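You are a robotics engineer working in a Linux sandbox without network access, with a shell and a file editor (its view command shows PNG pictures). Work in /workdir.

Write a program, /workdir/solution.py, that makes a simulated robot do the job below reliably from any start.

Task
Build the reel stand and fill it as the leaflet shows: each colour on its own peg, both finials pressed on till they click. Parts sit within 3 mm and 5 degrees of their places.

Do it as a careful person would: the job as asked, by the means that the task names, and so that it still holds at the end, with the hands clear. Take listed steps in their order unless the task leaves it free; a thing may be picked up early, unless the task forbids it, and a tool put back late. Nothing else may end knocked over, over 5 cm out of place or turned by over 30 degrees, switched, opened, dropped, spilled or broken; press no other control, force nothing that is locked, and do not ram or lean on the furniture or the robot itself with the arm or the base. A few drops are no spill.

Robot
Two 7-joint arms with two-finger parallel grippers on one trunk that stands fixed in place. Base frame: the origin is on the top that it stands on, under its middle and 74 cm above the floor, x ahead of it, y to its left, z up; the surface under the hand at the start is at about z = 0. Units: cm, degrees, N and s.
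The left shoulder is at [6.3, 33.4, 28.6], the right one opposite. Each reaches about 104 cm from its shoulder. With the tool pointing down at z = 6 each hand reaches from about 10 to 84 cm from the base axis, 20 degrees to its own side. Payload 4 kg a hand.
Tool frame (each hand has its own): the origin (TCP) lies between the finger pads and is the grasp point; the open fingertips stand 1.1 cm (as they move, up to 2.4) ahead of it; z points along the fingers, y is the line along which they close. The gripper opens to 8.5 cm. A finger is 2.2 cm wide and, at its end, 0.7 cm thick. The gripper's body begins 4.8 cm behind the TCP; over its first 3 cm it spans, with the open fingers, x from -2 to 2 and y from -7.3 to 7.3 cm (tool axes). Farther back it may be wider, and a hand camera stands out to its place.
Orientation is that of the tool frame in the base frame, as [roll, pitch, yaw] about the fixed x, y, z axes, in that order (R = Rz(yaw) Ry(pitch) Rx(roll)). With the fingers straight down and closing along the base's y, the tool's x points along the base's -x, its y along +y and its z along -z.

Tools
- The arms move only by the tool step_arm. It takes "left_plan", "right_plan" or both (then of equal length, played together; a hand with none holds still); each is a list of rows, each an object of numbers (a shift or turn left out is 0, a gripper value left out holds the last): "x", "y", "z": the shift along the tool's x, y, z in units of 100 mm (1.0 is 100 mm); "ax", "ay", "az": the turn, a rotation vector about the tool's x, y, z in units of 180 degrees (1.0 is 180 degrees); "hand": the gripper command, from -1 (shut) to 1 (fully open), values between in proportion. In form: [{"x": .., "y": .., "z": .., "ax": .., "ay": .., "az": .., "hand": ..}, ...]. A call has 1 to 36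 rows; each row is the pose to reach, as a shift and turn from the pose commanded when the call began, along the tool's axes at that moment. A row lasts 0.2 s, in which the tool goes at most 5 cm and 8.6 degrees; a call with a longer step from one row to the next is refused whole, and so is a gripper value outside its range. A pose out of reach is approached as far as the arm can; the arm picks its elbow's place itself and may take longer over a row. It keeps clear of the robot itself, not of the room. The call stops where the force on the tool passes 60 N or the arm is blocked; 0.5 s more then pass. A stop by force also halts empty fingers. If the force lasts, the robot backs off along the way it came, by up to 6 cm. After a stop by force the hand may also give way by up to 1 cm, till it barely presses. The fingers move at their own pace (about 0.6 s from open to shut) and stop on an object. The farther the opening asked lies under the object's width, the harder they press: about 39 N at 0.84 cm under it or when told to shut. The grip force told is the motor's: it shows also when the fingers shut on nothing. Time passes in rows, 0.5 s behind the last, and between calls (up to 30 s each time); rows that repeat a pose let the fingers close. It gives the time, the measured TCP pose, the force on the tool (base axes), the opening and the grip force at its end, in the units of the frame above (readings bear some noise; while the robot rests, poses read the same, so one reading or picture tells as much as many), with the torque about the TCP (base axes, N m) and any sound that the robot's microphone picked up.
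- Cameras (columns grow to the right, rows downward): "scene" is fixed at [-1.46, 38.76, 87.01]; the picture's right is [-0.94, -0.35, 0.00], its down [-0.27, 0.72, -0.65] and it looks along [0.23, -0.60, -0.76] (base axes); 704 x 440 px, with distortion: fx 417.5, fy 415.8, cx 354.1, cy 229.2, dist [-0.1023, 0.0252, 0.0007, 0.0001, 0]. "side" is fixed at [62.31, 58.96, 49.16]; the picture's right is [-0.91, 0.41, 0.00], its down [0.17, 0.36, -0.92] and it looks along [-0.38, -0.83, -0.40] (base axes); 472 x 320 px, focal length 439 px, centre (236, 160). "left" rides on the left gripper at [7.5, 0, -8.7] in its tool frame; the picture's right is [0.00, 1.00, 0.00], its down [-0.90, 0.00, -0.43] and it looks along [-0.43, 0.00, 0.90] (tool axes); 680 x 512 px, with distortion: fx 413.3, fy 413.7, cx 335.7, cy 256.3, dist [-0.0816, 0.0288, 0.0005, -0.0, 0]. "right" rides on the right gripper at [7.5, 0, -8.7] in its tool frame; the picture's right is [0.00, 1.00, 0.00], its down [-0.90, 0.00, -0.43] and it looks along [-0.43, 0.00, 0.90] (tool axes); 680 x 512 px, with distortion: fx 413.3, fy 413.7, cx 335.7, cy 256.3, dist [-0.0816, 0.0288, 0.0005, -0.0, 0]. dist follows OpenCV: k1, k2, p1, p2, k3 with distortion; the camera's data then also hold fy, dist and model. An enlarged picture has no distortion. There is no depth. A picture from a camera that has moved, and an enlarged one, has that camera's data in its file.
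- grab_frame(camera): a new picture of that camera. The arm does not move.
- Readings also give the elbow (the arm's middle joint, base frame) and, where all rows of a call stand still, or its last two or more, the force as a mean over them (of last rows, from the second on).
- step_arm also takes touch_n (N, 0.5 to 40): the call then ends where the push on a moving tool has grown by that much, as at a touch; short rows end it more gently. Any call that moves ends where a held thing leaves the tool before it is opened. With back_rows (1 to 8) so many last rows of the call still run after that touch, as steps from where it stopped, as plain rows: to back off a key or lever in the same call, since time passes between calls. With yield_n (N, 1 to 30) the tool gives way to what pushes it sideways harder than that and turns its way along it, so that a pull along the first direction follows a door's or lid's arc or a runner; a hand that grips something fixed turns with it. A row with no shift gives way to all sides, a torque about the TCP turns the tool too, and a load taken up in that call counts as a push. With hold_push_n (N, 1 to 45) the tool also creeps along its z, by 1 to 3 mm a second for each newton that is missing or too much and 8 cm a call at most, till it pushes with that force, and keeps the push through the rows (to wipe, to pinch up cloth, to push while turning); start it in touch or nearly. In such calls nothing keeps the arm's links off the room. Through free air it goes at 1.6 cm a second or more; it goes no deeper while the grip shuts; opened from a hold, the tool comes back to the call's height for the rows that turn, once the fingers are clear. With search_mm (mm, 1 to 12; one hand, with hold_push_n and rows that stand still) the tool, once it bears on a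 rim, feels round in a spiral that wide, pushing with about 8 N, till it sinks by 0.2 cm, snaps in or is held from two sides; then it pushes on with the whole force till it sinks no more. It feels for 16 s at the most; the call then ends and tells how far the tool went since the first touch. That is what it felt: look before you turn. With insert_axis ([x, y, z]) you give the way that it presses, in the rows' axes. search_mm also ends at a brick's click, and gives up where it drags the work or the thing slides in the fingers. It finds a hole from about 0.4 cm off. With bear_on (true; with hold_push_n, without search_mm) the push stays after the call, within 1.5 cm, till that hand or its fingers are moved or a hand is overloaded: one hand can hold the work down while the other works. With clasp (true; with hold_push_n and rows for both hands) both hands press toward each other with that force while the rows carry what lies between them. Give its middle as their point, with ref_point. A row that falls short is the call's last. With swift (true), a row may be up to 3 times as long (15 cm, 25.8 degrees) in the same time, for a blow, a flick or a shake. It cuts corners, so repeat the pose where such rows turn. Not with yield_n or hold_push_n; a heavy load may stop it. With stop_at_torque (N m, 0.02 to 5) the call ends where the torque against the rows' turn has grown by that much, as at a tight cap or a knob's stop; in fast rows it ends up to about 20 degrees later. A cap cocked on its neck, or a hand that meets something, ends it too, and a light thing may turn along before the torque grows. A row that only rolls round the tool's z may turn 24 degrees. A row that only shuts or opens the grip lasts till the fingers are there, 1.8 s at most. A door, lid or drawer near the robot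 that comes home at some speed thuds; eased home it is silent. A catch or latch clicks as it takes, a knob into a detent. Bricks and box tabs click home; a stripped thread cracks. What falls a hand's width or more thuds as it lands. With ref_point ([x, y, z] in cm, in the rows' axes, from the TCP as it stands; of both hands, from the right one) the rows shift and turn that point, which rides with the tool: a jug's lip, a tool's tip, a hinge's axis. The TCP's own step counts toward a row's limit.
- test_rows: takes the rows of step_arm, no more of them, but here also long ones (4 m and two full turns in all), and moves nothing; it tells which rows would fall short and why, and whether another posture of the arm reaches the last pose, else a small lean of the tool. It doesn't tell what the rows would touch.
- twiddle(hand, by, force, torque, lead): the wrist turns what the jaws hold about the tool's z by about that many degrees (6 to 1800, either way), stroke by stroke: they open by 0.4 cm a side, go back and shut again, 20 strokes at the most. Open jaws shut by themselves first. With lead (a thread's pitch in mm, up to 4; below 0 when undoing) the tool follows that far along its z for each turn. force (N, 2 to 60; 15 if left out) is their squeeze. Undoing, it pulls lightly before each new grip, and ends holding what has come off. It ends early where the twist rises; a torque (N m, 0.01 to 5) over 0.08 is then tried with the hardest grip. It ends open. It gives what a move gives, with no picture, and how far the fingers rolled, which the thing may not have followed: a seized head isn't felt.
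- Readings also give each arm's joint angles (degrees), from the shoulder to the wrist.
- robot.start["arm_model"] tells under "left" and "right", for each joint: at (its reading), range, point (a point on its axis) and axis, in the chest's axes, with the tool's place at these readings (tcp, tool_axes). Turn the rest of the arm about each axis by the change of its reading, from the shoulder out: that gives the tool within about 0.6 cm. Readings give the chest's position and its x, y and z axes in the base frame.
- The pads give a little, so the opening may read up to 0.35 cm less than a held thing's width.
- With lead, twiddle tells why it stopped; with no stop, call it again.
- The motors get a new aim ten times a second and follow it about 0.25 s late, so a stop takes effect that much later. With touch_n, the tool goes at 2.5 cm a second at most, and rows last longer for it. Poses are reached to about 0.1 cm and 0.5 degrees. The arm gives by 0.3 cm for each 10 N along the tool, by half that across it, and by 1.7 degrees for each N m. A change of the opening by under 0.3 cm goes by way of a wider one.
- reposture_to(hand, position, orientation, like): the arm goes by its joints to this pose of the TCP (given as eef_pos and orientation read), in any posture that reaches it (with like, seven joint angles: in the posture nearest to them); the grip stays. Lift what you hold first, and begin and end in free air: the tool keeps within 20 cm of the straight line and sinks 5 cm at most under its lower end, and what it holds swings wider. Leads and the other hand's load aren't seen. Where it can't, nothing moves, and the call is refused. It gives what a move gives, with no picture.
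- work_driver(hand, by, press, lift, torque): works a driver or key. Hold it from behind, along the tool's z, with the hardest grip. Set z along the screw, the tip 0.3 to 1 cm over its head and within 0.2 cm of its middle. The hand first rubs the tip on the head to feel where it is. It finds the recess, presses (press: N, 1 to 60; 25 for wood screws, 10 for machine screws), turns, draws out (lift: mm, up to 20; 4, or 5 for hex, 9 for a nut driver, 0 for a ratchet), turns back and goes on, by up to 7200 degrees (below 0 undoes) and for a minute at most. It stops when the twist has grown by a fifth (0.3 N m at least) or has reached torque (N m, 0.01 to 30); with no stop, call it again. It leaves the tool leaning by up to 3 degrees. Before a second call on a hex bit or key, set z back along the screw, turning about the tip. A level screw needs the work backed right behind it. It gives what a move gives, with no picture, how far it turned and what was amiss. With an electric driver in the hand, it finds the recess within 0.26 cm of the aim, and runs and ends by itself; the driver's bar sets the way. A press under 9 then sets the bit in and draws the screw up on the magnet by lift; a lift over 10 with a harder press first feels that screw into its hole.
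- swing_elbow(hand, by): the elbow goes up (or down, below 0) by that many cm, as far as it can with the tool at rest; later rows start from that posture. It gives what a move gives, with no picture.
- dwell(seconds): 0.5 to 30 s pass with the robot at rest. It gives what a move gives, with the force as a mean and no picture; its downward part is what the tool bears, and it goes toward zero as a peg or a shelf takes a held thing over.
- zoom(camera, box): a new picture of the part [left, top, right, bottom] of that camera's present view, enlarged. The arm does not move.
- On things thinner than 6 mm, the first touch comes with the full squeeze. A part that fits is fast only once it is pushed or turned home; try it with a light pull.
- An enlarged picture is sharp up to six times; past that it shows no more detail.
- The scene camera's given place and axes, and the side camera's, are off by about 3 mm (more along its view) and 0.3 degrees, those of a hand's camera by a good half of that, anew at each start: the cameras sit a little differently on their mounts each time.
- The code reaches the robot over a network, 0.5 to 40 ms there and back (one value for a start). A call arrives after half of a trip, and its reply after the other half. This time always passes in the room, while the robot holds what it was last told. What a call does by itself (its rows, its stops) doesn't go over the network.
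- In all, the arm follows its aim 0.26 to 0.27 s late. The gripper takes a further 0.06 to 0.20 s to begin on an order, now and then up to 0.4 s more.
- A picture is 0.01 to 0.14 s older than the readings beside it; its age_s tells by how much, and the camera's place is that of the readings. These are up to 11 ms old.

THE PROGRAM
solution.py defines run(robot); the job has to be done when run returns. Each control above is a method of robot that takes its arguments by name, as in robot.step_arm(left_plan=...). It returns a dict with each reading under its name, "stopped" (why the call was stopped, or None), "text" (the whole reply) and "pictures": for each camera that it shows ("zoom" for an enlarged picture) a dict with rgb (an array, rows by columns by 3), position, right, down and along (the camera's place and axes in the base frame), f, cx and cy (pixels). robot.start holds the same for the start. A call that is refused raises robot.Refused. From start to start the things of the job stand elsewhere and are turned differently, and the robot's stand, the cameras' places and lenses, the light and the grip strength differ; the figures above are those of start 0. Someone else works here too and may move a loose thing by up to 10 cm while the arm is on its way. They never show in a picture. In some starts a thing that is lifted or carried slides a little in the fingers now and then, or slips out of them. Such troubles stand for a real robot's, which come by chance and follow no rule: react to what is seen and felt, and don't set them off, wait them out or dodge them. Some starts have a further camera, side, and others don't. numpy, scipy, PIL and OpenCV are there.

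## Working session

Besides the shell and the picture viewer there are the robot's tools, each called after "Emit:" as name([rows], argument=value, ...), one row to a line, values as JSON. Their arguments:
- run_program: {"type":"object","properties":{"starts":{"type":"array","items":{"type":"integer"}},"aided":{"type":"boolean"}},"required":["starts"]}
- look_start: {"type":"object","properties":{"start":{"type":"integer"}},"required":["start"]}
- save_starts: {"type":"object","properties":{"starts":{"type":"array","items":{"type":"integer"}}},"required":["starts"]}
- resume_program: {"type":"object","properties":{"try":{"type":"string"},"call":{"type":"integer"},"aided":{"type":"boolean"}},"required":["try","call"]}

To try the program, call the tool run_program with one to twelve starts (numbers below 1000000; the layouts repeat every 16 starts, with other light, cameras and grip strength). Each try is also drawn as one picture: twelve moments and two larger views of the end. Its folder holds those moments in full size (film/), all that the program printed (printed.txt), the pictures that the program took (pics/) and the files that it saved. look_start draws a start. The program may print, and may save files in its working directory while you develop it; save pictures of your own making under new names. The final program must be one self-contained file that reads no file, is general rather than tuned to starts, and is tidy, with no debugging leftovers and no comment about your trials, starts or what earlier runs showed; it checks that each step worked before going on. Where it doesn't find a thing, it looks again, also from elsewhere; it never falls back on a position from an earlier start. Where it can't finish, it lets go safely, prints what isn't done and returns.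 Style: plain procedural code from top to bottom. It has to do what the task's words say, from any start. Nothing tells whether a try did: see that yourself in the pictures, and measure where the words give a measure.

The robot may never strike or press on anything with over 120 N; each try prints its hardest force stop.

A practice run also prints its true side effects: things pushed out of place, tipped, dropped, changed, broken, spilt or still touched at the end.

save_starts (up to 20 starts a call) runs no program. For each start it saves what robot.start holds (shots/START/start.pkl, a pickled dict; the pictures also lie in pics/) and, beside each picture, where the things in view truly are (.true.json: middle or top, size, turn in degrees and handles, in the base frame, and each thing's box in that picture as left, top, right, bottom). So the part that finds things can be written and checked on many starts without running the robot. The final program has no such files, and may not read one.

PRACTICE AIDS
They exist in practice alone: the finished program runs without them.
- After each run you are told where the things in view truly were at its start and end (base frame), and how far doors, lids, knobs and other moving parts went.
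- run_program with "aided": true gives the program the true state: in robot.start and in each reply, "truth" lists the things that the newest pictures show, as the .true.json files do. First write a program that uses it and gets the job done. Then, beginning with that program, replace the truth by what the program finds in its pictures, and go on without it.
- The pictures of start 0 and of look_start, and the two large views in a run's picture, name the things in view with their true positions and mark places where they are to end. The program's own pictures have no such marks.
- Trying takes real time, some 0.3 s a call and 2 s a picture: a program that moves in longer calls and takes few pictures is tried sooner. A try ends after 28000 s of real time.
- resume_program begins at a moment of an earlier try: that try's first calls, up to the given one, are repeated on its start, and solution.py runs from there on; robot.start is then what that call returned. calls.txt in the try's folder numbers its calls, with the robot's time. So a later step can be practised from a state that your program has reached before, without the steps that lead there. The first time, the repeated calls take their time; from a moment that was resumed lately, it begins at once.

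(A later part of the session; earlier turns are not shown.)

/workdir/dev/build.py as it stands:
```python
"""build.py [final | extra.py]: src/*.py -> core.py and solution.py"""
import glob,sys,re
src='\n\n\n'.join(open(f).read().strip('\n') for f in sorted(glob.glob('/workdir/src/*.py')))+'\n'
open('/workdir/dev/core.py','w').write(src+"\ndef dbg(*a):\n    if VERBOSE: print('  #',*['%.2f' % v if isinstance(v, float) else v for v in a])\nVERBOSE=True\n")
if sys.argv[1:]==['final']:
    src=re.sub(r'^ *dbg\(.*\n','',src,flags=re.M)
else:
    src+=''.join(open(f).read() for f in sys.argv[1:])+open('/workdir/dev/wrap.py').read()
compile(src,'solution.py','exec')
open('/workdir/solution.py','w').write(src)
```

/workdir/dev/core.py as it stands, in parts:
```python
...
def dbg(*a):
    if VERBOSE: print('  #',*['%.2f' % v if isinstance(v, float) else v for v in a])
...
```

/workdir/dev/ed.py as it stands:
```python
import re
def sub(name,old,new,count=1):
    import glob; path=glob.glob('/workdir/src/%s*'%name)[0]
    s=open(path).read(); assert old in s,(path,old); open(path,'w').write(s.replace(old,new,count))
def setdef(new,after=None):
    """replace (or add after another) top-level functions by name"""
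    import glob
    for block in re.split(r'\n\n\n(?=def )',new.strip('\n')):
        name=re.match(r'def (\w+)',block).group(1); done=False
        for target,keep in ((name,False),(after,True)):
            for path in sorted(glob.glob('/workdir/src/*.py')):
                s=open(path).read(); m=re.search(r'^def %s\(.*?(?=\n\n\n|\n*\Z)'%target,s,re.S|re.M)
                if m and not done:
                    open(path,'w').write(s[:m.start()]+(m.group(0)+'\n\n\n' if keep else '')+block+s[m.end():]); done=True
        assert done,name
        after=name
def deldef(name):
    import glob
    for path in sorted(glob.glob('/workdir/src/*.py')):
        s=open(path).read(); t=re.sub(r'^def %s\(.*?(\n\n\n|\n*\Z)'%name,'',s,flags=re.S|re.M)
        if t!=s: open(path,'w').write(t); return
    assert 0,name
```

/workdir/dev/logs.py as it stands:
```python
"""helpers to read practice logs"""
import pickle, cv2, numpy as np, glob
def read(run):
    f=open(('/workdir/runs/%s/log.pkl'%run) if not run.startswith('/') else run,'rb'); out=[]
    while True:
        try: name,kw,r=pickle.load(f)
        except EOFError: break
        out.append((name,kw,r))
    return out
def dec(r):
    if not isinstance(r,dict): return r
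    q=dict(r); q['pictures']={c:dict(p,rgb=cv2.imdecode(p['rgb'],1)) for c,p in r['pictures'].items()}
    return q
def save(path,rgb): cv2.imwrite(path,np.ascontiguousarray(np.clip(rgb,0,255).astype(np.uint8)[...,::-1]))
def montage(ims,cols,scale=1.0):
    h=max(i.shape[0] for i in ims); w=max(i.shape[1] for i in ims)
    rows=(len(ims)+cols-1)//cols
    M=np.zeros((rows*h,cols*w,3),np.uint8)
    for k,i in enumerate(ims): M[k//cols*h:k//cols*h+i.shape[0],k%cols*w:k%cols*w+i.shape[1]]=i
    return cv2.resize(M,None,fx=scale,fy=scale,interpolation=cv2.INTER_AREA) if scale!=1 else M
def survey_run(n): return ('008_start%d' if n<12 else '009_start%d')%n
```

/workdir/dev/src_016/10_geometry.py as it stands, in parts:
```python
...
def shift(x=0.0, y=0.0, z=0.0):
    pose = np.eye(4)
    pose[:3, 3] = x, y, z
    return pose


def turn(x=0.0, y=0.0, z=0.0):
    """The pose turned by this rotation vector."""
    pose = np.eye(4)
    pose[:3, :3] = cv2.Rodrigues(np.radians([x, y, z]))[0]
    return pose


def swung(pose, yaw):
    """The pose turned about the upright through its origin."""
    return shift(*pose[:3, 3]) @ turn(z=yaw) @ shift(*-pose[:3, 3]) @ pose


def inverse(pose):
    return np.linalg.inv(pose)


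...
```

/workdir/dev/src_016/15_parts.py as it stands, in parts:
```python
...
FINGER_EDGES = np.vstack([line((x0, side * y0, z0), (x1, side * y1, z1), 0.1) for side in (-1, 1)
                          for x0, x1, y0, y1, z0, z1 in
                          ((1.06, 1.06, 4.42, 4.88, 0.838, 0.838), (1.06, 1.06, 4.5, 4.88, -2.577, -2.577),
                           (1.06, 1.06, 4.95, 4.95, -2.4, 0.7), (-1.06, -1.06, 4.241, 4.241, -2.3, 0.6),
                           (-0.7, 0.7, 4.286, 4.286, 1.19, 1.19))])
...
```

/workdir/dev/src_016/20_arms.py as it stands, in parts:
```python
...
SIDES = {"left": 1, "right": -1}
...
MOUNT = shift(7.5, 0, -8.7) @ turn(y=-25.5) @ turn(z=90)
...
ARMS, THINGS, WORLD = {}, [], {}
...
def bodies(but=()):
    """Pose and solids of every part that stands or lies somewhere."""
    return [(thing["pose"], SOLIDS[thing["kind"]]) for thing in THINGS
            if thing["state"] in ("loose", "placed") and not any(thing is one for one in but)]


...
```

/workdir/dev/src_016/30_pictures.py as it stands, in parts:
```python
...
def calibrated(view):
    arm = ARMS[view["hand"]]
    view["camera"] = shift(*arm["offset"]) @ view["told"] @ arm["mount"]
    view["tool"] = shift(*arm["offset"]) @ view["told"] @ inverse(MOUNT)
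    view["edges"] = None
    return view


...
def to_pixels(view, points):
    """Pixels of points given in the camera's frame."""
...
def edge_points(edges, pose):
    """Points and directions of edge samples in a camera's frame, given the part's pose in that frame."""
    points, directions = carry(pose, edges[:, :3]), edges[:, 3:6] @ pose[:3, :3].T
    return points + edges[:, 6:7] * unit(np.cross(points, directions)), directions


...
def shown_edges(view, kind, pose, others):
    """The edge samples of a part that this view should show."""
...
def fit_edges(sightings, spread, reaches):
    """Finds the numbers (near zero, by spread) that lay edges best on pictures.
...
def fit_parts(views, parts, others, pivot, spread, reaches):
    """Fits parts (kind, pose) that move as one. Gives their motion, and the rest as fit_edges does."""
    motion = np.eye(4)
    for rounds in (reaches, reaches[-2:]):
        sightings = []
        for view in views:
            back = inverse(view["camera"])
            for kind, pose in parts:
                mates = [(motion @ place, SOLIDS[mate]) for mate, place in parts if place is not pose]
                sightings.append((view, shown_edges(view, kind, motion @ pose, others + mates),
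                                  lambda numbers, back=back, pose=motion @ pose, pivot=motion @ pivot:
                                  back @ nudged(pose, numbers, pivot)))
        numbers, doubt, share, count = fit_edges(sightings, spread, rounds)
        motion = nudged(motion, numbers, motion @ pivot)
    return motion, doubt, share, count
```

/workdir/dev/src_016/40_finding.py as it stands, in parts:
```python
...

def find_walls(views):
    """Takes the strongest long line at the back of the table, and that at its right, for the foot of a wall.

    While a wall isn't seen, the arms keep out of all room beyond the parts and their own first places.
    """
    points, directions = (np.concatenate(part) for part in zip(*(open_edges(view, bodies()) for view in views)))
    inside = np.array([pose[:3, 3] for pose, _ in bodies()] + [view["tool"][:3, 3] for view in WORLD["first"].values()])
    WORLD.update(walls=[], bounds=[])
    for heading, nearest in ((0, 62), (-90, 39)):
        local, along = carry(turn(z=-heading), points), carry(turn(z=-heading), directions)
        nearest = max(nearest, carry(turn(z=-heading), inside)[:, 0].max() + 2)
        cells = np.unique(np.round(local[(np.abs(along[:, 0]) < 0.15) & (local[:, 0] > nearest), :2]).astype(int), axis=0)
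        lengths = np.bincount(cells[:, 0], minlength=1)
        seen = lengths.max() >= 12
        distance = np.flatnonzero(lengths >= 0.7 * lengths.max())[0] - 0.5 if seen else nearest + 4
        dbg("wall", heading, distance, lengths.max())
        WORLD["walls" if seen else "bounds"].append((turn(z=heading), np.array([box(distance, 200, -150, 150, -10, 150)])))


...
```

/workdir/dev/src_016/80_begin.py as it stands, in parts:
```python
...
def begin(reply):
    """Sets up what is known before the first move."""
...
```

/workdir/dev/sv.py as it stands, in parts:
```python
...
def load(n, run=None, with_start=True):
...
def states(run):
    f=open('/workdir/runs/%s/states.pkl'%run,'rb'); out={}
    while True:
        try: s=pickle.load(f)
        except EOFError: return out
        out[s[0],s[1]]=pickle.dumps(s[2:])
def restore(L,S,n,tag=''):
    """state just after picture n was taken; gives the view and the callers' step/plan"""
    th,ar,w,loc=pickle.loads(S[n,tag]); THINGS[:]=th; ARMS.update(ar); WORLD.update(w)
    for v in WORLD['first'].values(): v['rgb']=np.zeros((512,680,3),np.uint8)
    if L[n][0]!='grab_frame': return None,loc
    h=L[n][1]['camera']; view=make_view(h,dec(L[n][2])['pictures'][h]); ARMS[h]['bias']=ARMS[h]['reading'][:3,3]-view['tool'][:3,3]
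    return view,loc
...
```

View /workdir/view/p.png

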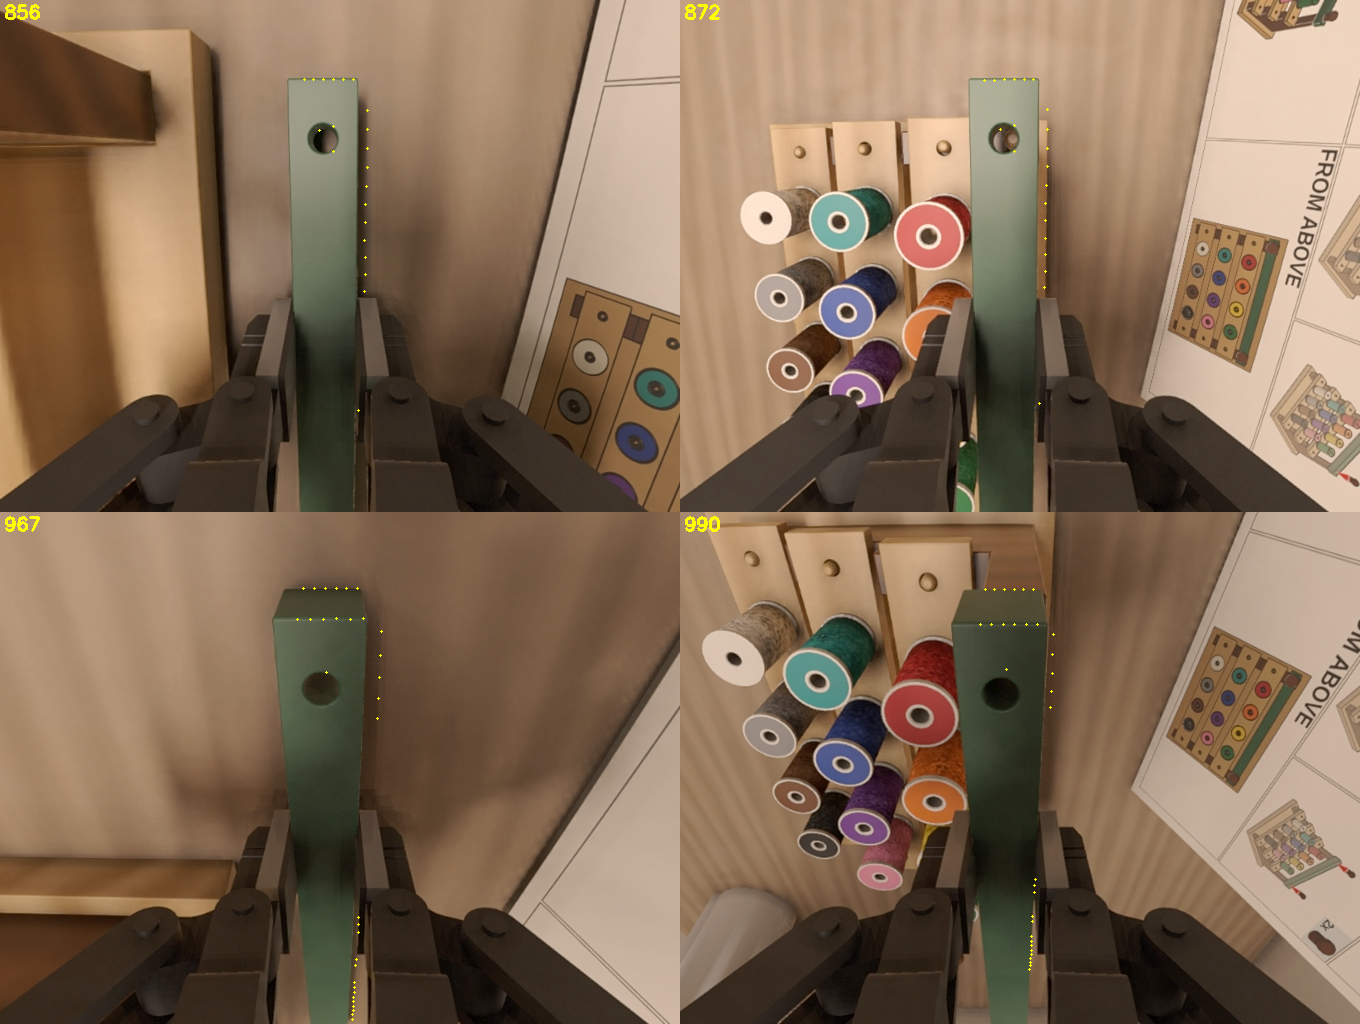

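```bash
cd /workdir/runs && for r in 016_*; do echo $r $(grep calibration $r/trace.txt | tail -1| sed 's/  */ /g'); echo "    " $(grep gripped $r/trace.txt | awk '{printf "%s%s ", substr($3,1,2), $4}'); done; grep calibration 016_start115/trace.txt
```

```text
016_start112 # calibration [-0.06 -0.01 0.06 0.08 0.07 -0.16 -0.05 -0.06 -0.06 0.06 0.01 -0.1 -0.08 0.09 -0.12 0.02 0.06 -0.06] 0.94183177
     ch0.95 ch1.00 ra0.96 ra0.95 ra0.99 re1.00 re1.00 re1.00 re1.00 re0.97 re0.95 re0.99 re0.79 re0.87 re0.84 re0.99 re1.00 ba0.85 fi0.98 fi0.93
016_start113 # calibration [ 0.04 -0.01 0.1 0.11 -0.03 0.31 0.18 -0.12 -0.13 -0.04 0.01 -0.08 -0.07 0.11 -0.34 0.06 0.15 -0.03] 0.9404825
     ch0.99 ch0.97 ra0.97 ra0.97 ra0.98 re0.86 re1.00 re1.00 re1.00 re0.82 re0.97 re0.99 re1.00 re0.88 re0.98 re1.00 re1.00 ba1.00 fi0.92 fi0.93
016_start114 # calibration [-0.02 0.04 0.09 -0.09 0. -0.04 -0.22 -0.14 -0.01 0.02 -0.04 -0.06 0.03 0.09 -0.27 -0.06 -0.05 0.14] 0.9454683
     ch0.98 ch1.00 ra0.89 ra0.96 ra0.94 re0.99 re0.97 re0.83 re1.00 re1.00 re1.00 re1.00 re0.98 re0.73 re1.00 re0.97 re0.97 ba0.83 fi0.97 fi1.00
016_start115 # calibration [ 0.02 0.04 0.08 0.11 0.04 0.02 0.04 0.14 -0.09 -0.02 -0.04 -0.65 -0.02 -0.26 -0.45 -0.36 0.48 -0.09] 0.8766476
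     ch0.52 ch0.86 ra0.95 ra0.94 ra0.90 re0.97 re0.93 re0.90 re0.94 re0.82 re0.75 re0.91 re0.98 re0.51 re0.99 re1.00 re0.91 ba0.44 ba0.53 ba0.42 ba0.36 fi0.58 fi0.77
016_start116 # calibration [-0.02 -0.03 0.07 -0.14 -0.14 -0.01 -0.04 -0.01 -0.11 0.02 0.03 -0.04 0.14 0.02 0.08 0.05 -0.13 0.02] 0.9288294
     ch0.89 ch0.98 ra0.96 ra0.98 ra0.78 re0.99 re0.93 re0.94 re0.77 re0.98 re0.95 re0.97 re0.99 re0.70 re1.00 re0.98 re0.98 ba0.83 fi0.92 fi0.92
016_start117 # calibration [-0.05 -0.02 0.06 -0.04 0.03 0.33 -0.09 0.13 -0.01 0.05 0.02 -0.07 -0.14 -0.04 -0.1 -0.03 0.07 -0.04] 0.9279962
     ch0.98 ch0.95 ra0.96 ra0.89 ra0.89 ra0.86 re0.96 re0.93 re0.95 re0.99 re0.96 re0.98 re0.99 re0.94 re0.44 re0.69 re0.94 re0.96 re0.99 ba0.79 fi0.92 fi0.89
016_start118 # calibration [-0.04 0.03 0.04 -0. 0. -0.31 -0.06 0.09 0.01 0.04 -0.03 -0.11 0.05 -0.12 -0.1 -0.03 0.07 -0.08] 0.9424654
     ch0.92 ch0.97 ra0.92 ra0.93 ra0.95 re0.96 re0.95 re1.00 re0.89 re1.00 re1.00 re0.99 re0.99 re0.72 re0.59 re1.00 re0.95 re0.99 ba1.00 fi0.95 fi0.92
016_start119 # calibration [-0.01 0.07 0.11 0.03 0.07 0.4 -0.02 -0.07 0.22 0.01 -0.07 -0.1 0.04 -0.05 -0.03 -0.02 0.01 -0.06] 0.929831
     ch0.96 ch0.83 ra0.79 ra0.70 ra0.88 re0.98 re0.97 re0.95 re0.96 re0.90 re0.99 re0.98 re0.95 re0.64 re0.96 re0.96 re0.99 ba1.00 fi0.94 fi0.92
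   # calibration [ 0.03  0.03  0.06  0.11  0.04  0.02  0.03  0.14 -0.07 -0.03 -0.03 -0.65 -0.01 -0.27 -0.45 -0.4   0.47 -0.04] 0.906885
   # calibration [ 0.02  0.04  0.08  0.11  0.04  0.02  0.04  0.14 -0.09 -0.02 -0.04 -0.65 -0.02 -0.26 -0.45 -0.36  0.48 -0.09] 0.8766476
```

```bash
cd /workdir/dev && cat > t51.py <<'EOF'
from sv import *
run='016_start115'; L,S=read(run),states(run)
v,loc=restore(L,S,850); ARMS0={h:dict(a) for h,a in ARMS.items()}
V=[restore(L,S,n)[0] for n,t in sorted(S) if not t and n<102]; V=[v for v in V if v['hand']=='right']
mount=lambda n: shift(*n[:3])@turn(*n[3:6])
fits=[]
for st in [(x,y,z) for x in (-.25,0,.25) for y in (-.25,0,.25) for z in (-.4,0,.4)]:
    st=np.r_[st,0,0,0]
    n,d,s,c=fit_edges([(v,FINGER_EDGES,lambda n: inverse(MOUNT@mount(st+n))) for v in V],(.15,.15,.25,.2,.2,.2),(.15,.08,.05)); fits.append((s,st[:3],st+n))
for f in sorted(fits,key=lambda f:-f[0])[::3]: print(f)
ims=[]
for M in (np.eye(4),ARMS0['right']['mount'],mount(max(fits,key=lambda f:f[0])[2])):
    v=V[1]; sc=2.4; im=cv2.resize((255*(v['rgb']/255.)**.6).astype(np.uint8),None,fx=sc,fy=sc,interpolation=cv2.INTER_CUBIC)
    for p in to_pixels(v,edge_points(FINGER_EDGES,inverse(MOUNT@M))[0]): cv2.circle(im,tuple(np.round((p+.5)*sc-.5).astype(int).tolist()),1,(255,255,0),-1)
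    ims.append(im[int(290*sc):int(460*sc),int(60*sc):int(620*sc)])
save('/workdir/view/p.png',np.vstack(ims))
EOF
python3 t51.py
```

```text
(np.float32(0.98982406), array([0.25, 0.  , 0.4 ]), array([ 0.29, -0.13,  0.15, -0.11,  0.12, -0.1 ]))
(np.float32(0.98966336), array([0.25, 0.  , 0.  ]), array([ 0.29, -0.13,  0.15, -0.11,  0.13, -0.1 ]))
(np.float32(0.64699435), array([0. , 0. , 0.4]), array([ 0.05, -0.01,  0.55,  0.13,  0.48,  0.04]))
(np.float32(0.51123196), array([0.25, 0.25, 0.  ]), array([ 0.04,  0.24, -0.02, -0.04,  0.69,  0.33]))
(np.float32(0.45574722), array([ 0.  , -0.25,  0.4 ]), array([-0.15, -0.28,  0.36,  0.12,  0.14, -0.  ]))
(np.float32(0.4123479), array([0, 0, 0]), array([-0.13, -0.1 , -0.01,  0.09,  0.12,  0.07]))
(np.float32(0.36469686), array([-0.25,  0.  , -0.4 ]), array([-0.22, -0.07, -0.36,  0.01,  0.1 ,  0.02]))
(np.float32(0.3096826), array([-0.25,  0.25,  0.  ]), array([-0.32,  0.23, -0.04,  0.06,  0.06,  0.24]))
(np.float32(0.271531), array([-0.25,  0.25, -0.4 ]), array([-0.34,  0.33, -0.29, -0.02,  0.04, -0.05]))
```

View /workdir/view/p.png

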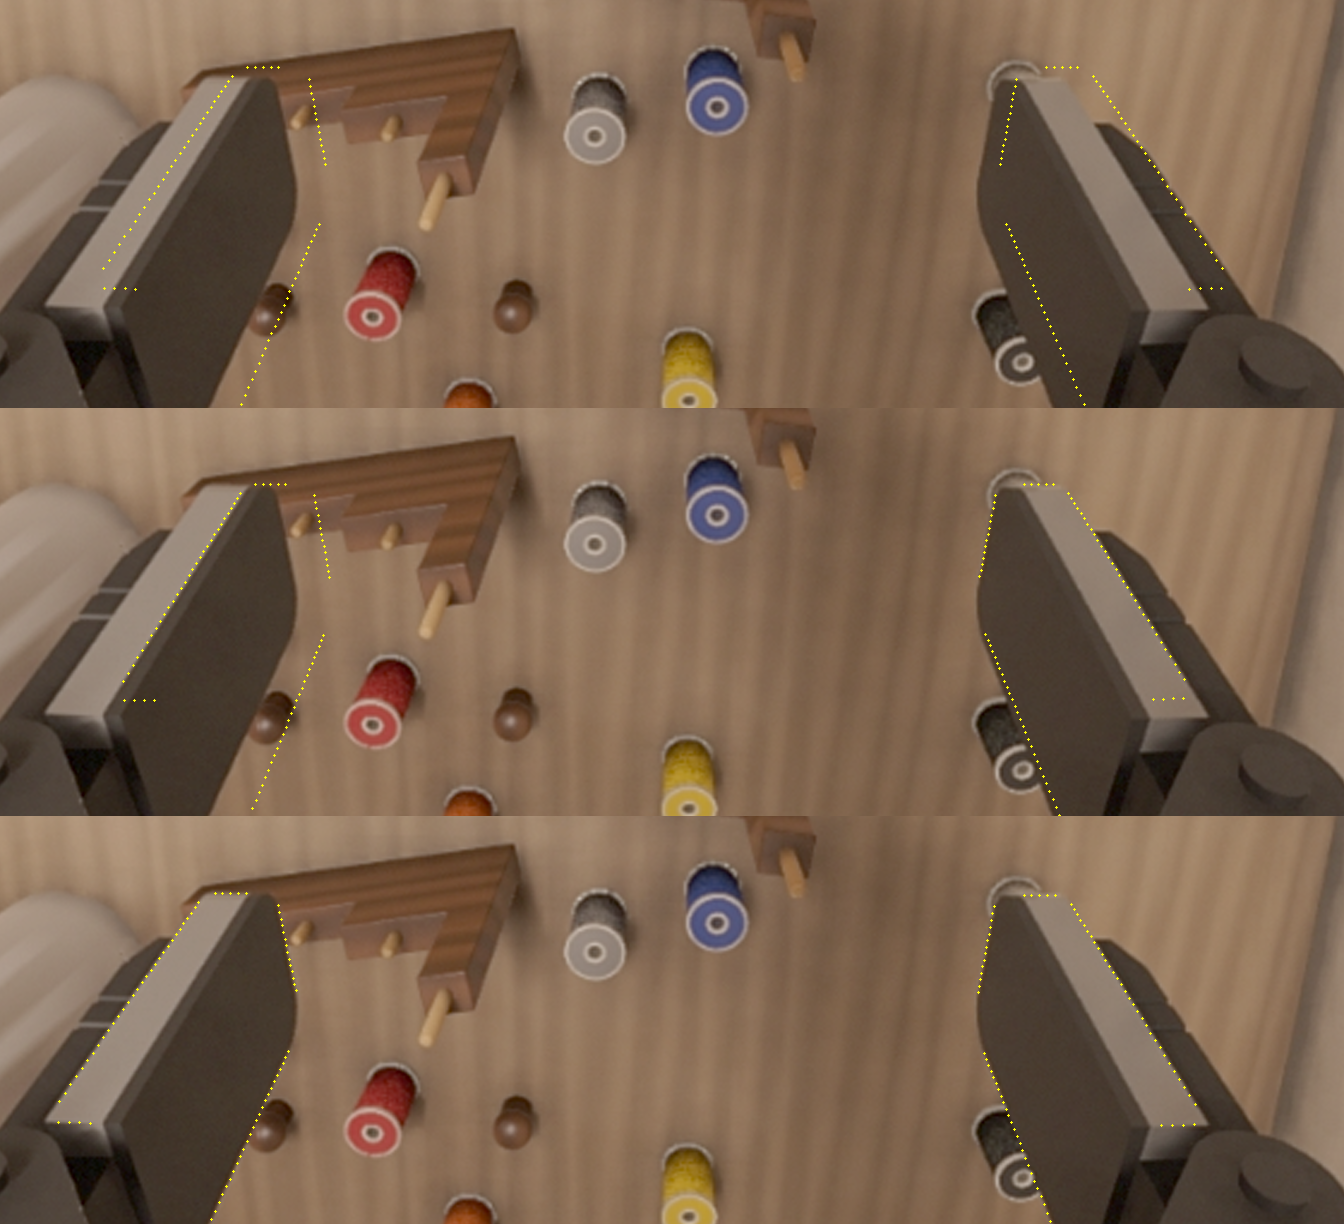

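```bash
cd /workdir/dev && cat > e6.py <<'EOF'
from ed import *
setdef('''
def camera_slide(view):
    """About how far a camera sits off its place on the hand, by where it sees the open fingers."""
    fits = []
    for start in np.mgrid[-3:4, -2:3, -2:3].reshape(3, -1).T * [0.17, 0.22, 0.4]:
        sighting = (view, FINGER_EDGES, lambda numbers, start=start: inverse(MOUNT @ shift(*start + numbers)))
        numbers, _, share, _ = fit_edges([sighting], (0.15, 0.15, 0.25), (0.15, 0.08, 0.05))
        fits.append((share, start + numbers))
    return max(fits, key=lambda fit: fit[0])[1]


def calibrate(views, things):
    """Finds how each camera sits on its hand, and each arm on the table, from the fingers and these things."""
    sightings = []
    for view in views:
        first, rough = 9 * list(SIDES).index(view["hand"]), ARMS[view["hand"]]["mount"][:3, 3]

        def mount(numbers, first=first, rough=rough):
            return shift(*rough + numbers[first + 3:first + 6]) @ turn(*numbers[first + 6:first + 9])

        sightings.append((view, FINGER_EDGES, lambda numbers, mount=mount: inverse(MOUNT @ mount(numbers))))
        for i, thing in enumerate(things):
            def place(numbers, view=view, first=first, mount=mount, at=18 + 3 * i, pose=thing["pose"]):
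                camera = shift(*numbers[first:first + 3]) @ view["told"] @ mount(numbers)
                return inverse(camera) @ shift(*numbers[at:at + 2]) @ swung(pose, numbers[at + 2])

            sightings.append((view, shown_edges(view, thing["kind"], thing["pose"], bodies([thing])), place))
    spread = [0.1, 0.1, 0.1, 0.1, 0.1, 0.1, 0.2, 0.2, 0.2] * 2 + [1, 1, 3] * len(things)
    numbers, _, share, _ = fit_edges(sightings, spread, (0.3, 0.2, 0.12, 0.08, 0.05))
    for arm, (offset, slide, tilt) in zip(ARMS.values(), numbers[:18].reshape(2, 3, 3)):
        arm.update(offset=offset, mount=shift(*arm["mount"][:3, 3] + slide) @ turn(*tilt))
        dbg("calibration", offset, arm["mount"][:3, 3], slide, tilt, float(share))
    for thing, (x, y, yaw) in zip(things, numbers[18:].reshape(-1, 3)):
        thing["pose"] = shift(x, y) @ swung(thing["pose"], yaw)
    for view in views:
        calibrated(view)
''',after='claim')
sub('50','''    find_walls(views)
    for hand, arm in ARMS.items():
        for _''','''    for view in views:
        ARMS[view["hand"]]["mount"] = shift(*camera_slide(view))
        calibrated(view)
    find_walls(views)
    for hand, arm in ARMS.items():
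        for _''')
EOF
python3 e6.py; python3 build.py; cat > t52.py <<'EOF'
from sv import *
import sys,glob,os
print({round(pickle.load(open(f,'rb'))[h+'_grip_width'],1) for f in glob.glob('/workdir/shots/*/start.pkl') for h in SIDES})
for run in sys.argv[1:]:
    L,S=read(run),states(run); first=min(n for n,t in S if t); calls=[n for n,t in sorted(S) if not t and n<=first]
    begin(dec(L[0][2])); F=list(WORLD['first'].values())
    V=F+[restore(L,S,n)[0] for n in calls]; restore(L,S,first,'step'); old={h:ARMS[h]['mount'][:3,3].copy() for h in ARMS}
    t=time.time()
    for v in F: ARMS[v['hand']]['mount']=shift(*camera_slide(v))
    print(run,'%.0fs'%(time.time()-t),old['left'],old['right'])
    for v in V: calibrated(v)
    calibrate(V,THINGS[:1]+THINGS[2:7])
EOF
(python3 t52.py 016_start11{2,3,4,5} 015_start{5,6} > /tmp/a.txt 2>&1 &  python3 t52.py 016_start11{6,7,8,9} 015_start{8,9} > /tmp/b.txt 2>&1; wait); cat /tmp/a.txt /tmp/b.txt
```

```text
{8.5}
016_start112 2s [ 0.08  0.07 -0.16] [-0.08  0.09 -0.12]
  # calibration [-0.06 -0.01  0.06] [ 0.08  0.07 -0.16] [ 0.01 -0.01  0.  ] [-0.05 -0.06 -0.06] 0.94
  # calibration [ 0.06  0.01 -0.1 ] [-0.08  0.09 -0.12] [-0.02  0.    0.  ] [ 0.02  0.06 -0.06] 0.94
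016_start113 2s [ 0.11 -0.03  0.31] [-0.07  0.11 -0.34]
  # calibration [ 0.04 -0.01  0.1 ] [ 0.11 -0.03  0.31] [ 0.01  0.03 -0.01] [ 0.18 -0.12 -0.13] 0.94
  # calibration [-0.04  0.01 -0.08] [-0.07  0.11 -0.34] [-0.04  0.01 -0.  ] [ 0.06  0.15 -0.03] 0.94
016_start114 2s [-0.09  0.   -0.04] [ 0.03  0.09 -0.27]
  # calibration [-0.02  0.04  0.09] [-0.09  0.   -0.04] [ 0.03 -0.04  0.01] [-0.22 -0.14 -0.01] 0.95
  # calibration [ 0.02 -0.04 -0.06] [ 0.03  0.09 -0.27] [ 0.02 -0.01  0.  ] [-0.06 -0.05  0.14] 0.95
016_start115 2s [0.11 0.04 0.02] [-0.02 -0.26 -0.45]
  # calibration [0.03 0.03 0.07] [0.12 0.04 0.02] [-0.04  0.   -0.01] [ 0.04  0.14 -0.07] 0.95
  # calibration [-0.03 -0.03 -0.05] [ 0.29 -0.11  0.15] [-0.04 -0.    0.  ] [-0.02  0.15 -0.11] 0.95
015_start5 2s [0.09 0.   0.08] [-0.2  -0.02  0.03]
  # calibration [ 0.03 -0.04  0.06] [0.09 0.   0.08] [ 0.01 -0.   -0.  ] [-0.01 -0.04  0.03] 0.93
  # calibration [-0.03  0.04 -0.02] [-0.2  -0.02  0.03] [ 0.01 -0.02  0.01] [-0.09 -0.03  0.05] 0.93
015_start6 2s [-0.04  0.09  0.26] [0.1  0.05 0.09]
  # calibration [-0.04 -0.    0.09] [-0.04  0.09  0.26] [-0.01  0.01 -0.  ] [0.09 0.07 0.03] 0.94
  # calibration [ 0.04  0.   -0.1 ] [0.1  0.05 0.09] [ 0.    0.02 -0.  ] [ 0.09 -0.    0.03] 0.94
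{8.5}
016_start116 2s [-0.14 -0.14 -0.01] [0.14 0.02 0.08]
  # calibration [-0.02 -0.03  0.07] [-0.14 -0.14 -0.01] [-0.01 -0.   -0.  ] [-0.04 -0.01 -0.11] 0.93
  # calibration [ 0.02  0.03 -0.05] [0.14 0.02 0.08] [ 0.03  0.01 -0.  ] [ 0.05 -0.13  0.02] 0.93
016_start117 2s [-0.04  0.03  0.33] [-0.14 -0.04 -0.1 ]
  # calibration [-0.05 -0.02  0.06] [-0.04  0.03  0.33] [-0.03 -0.02  0.01] [-0.09  0.13 -0.01] 0.93
  # calibration [ 0.05  0.02 -0.07] [-0.14 -0.04 -0.1 ] [-0.02 -0.    0.  ] [-0.03  0.07 -0.04] 0.93
016_start118 2s [-0.    0.   -0.31] [ 0.05 -0.12 -0.1 ]
  # calibration [-0.04  0.03  0.04] [-0.    0.   -0.31] [-0.02 -0.01  0.  ] [-0.06  0.09  0.01] 0.94
  # calibration [ 0.04 -0.03 -0.11] [ 0.05 -0.12 -0.1 ] [-0.02 -0.01  0.  ] [-0.03  0.07 -0.08] 0.94
016_start119 2s [0.03 0.07 0.4 ] [ 0.04 -0.05 -0.03]
  # calibration [-0.01  0.07  0.1 ] [0.03 0.07 0.4 ] [ 0.04 -0.   -0.  ] [-0.02 -0.07  0.22] 0.93
  # calibration [ 0.01 -0.07 -0.1 ] [ 0.04 -0.05 -0.03] [-0.01  0.   -0.  ] [-0.02  0.01 -0.06] 0.93
015_start8 2s [-0.05 -0.04  0.11] [ 0.04 -0.02  0.08]
  # calibration [-0.03  0.06  0.07] [-0.05 -0.04  0.11] [ 0.    0.02 -0.01] [0.1  0.05 0.15] 0.96
  # calibration [ 0.03 -0.06 -0.08] [ 0.04 -0.02  0.08] [-0.01 -0.04  0.01] [-0.23  0.07  0.04] 0.96
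015_start9 2s [ 0.03 -0.2  -0.09] [-0.23 -0.04  0.15]
  # calibration [0.05 0.03 0.1 ] [ 0.03 -0.2  -0.09] [ 0.01 -0.01  0.  ] [-0.07 -0.02  0.03] 0.94
  # calibration [-0.05 -0.03 -0.07] [-0.23 -0.04  0.15] [-0.02 -0.01  0.02] [-0.04  0.01 -0.15] 0.94
```

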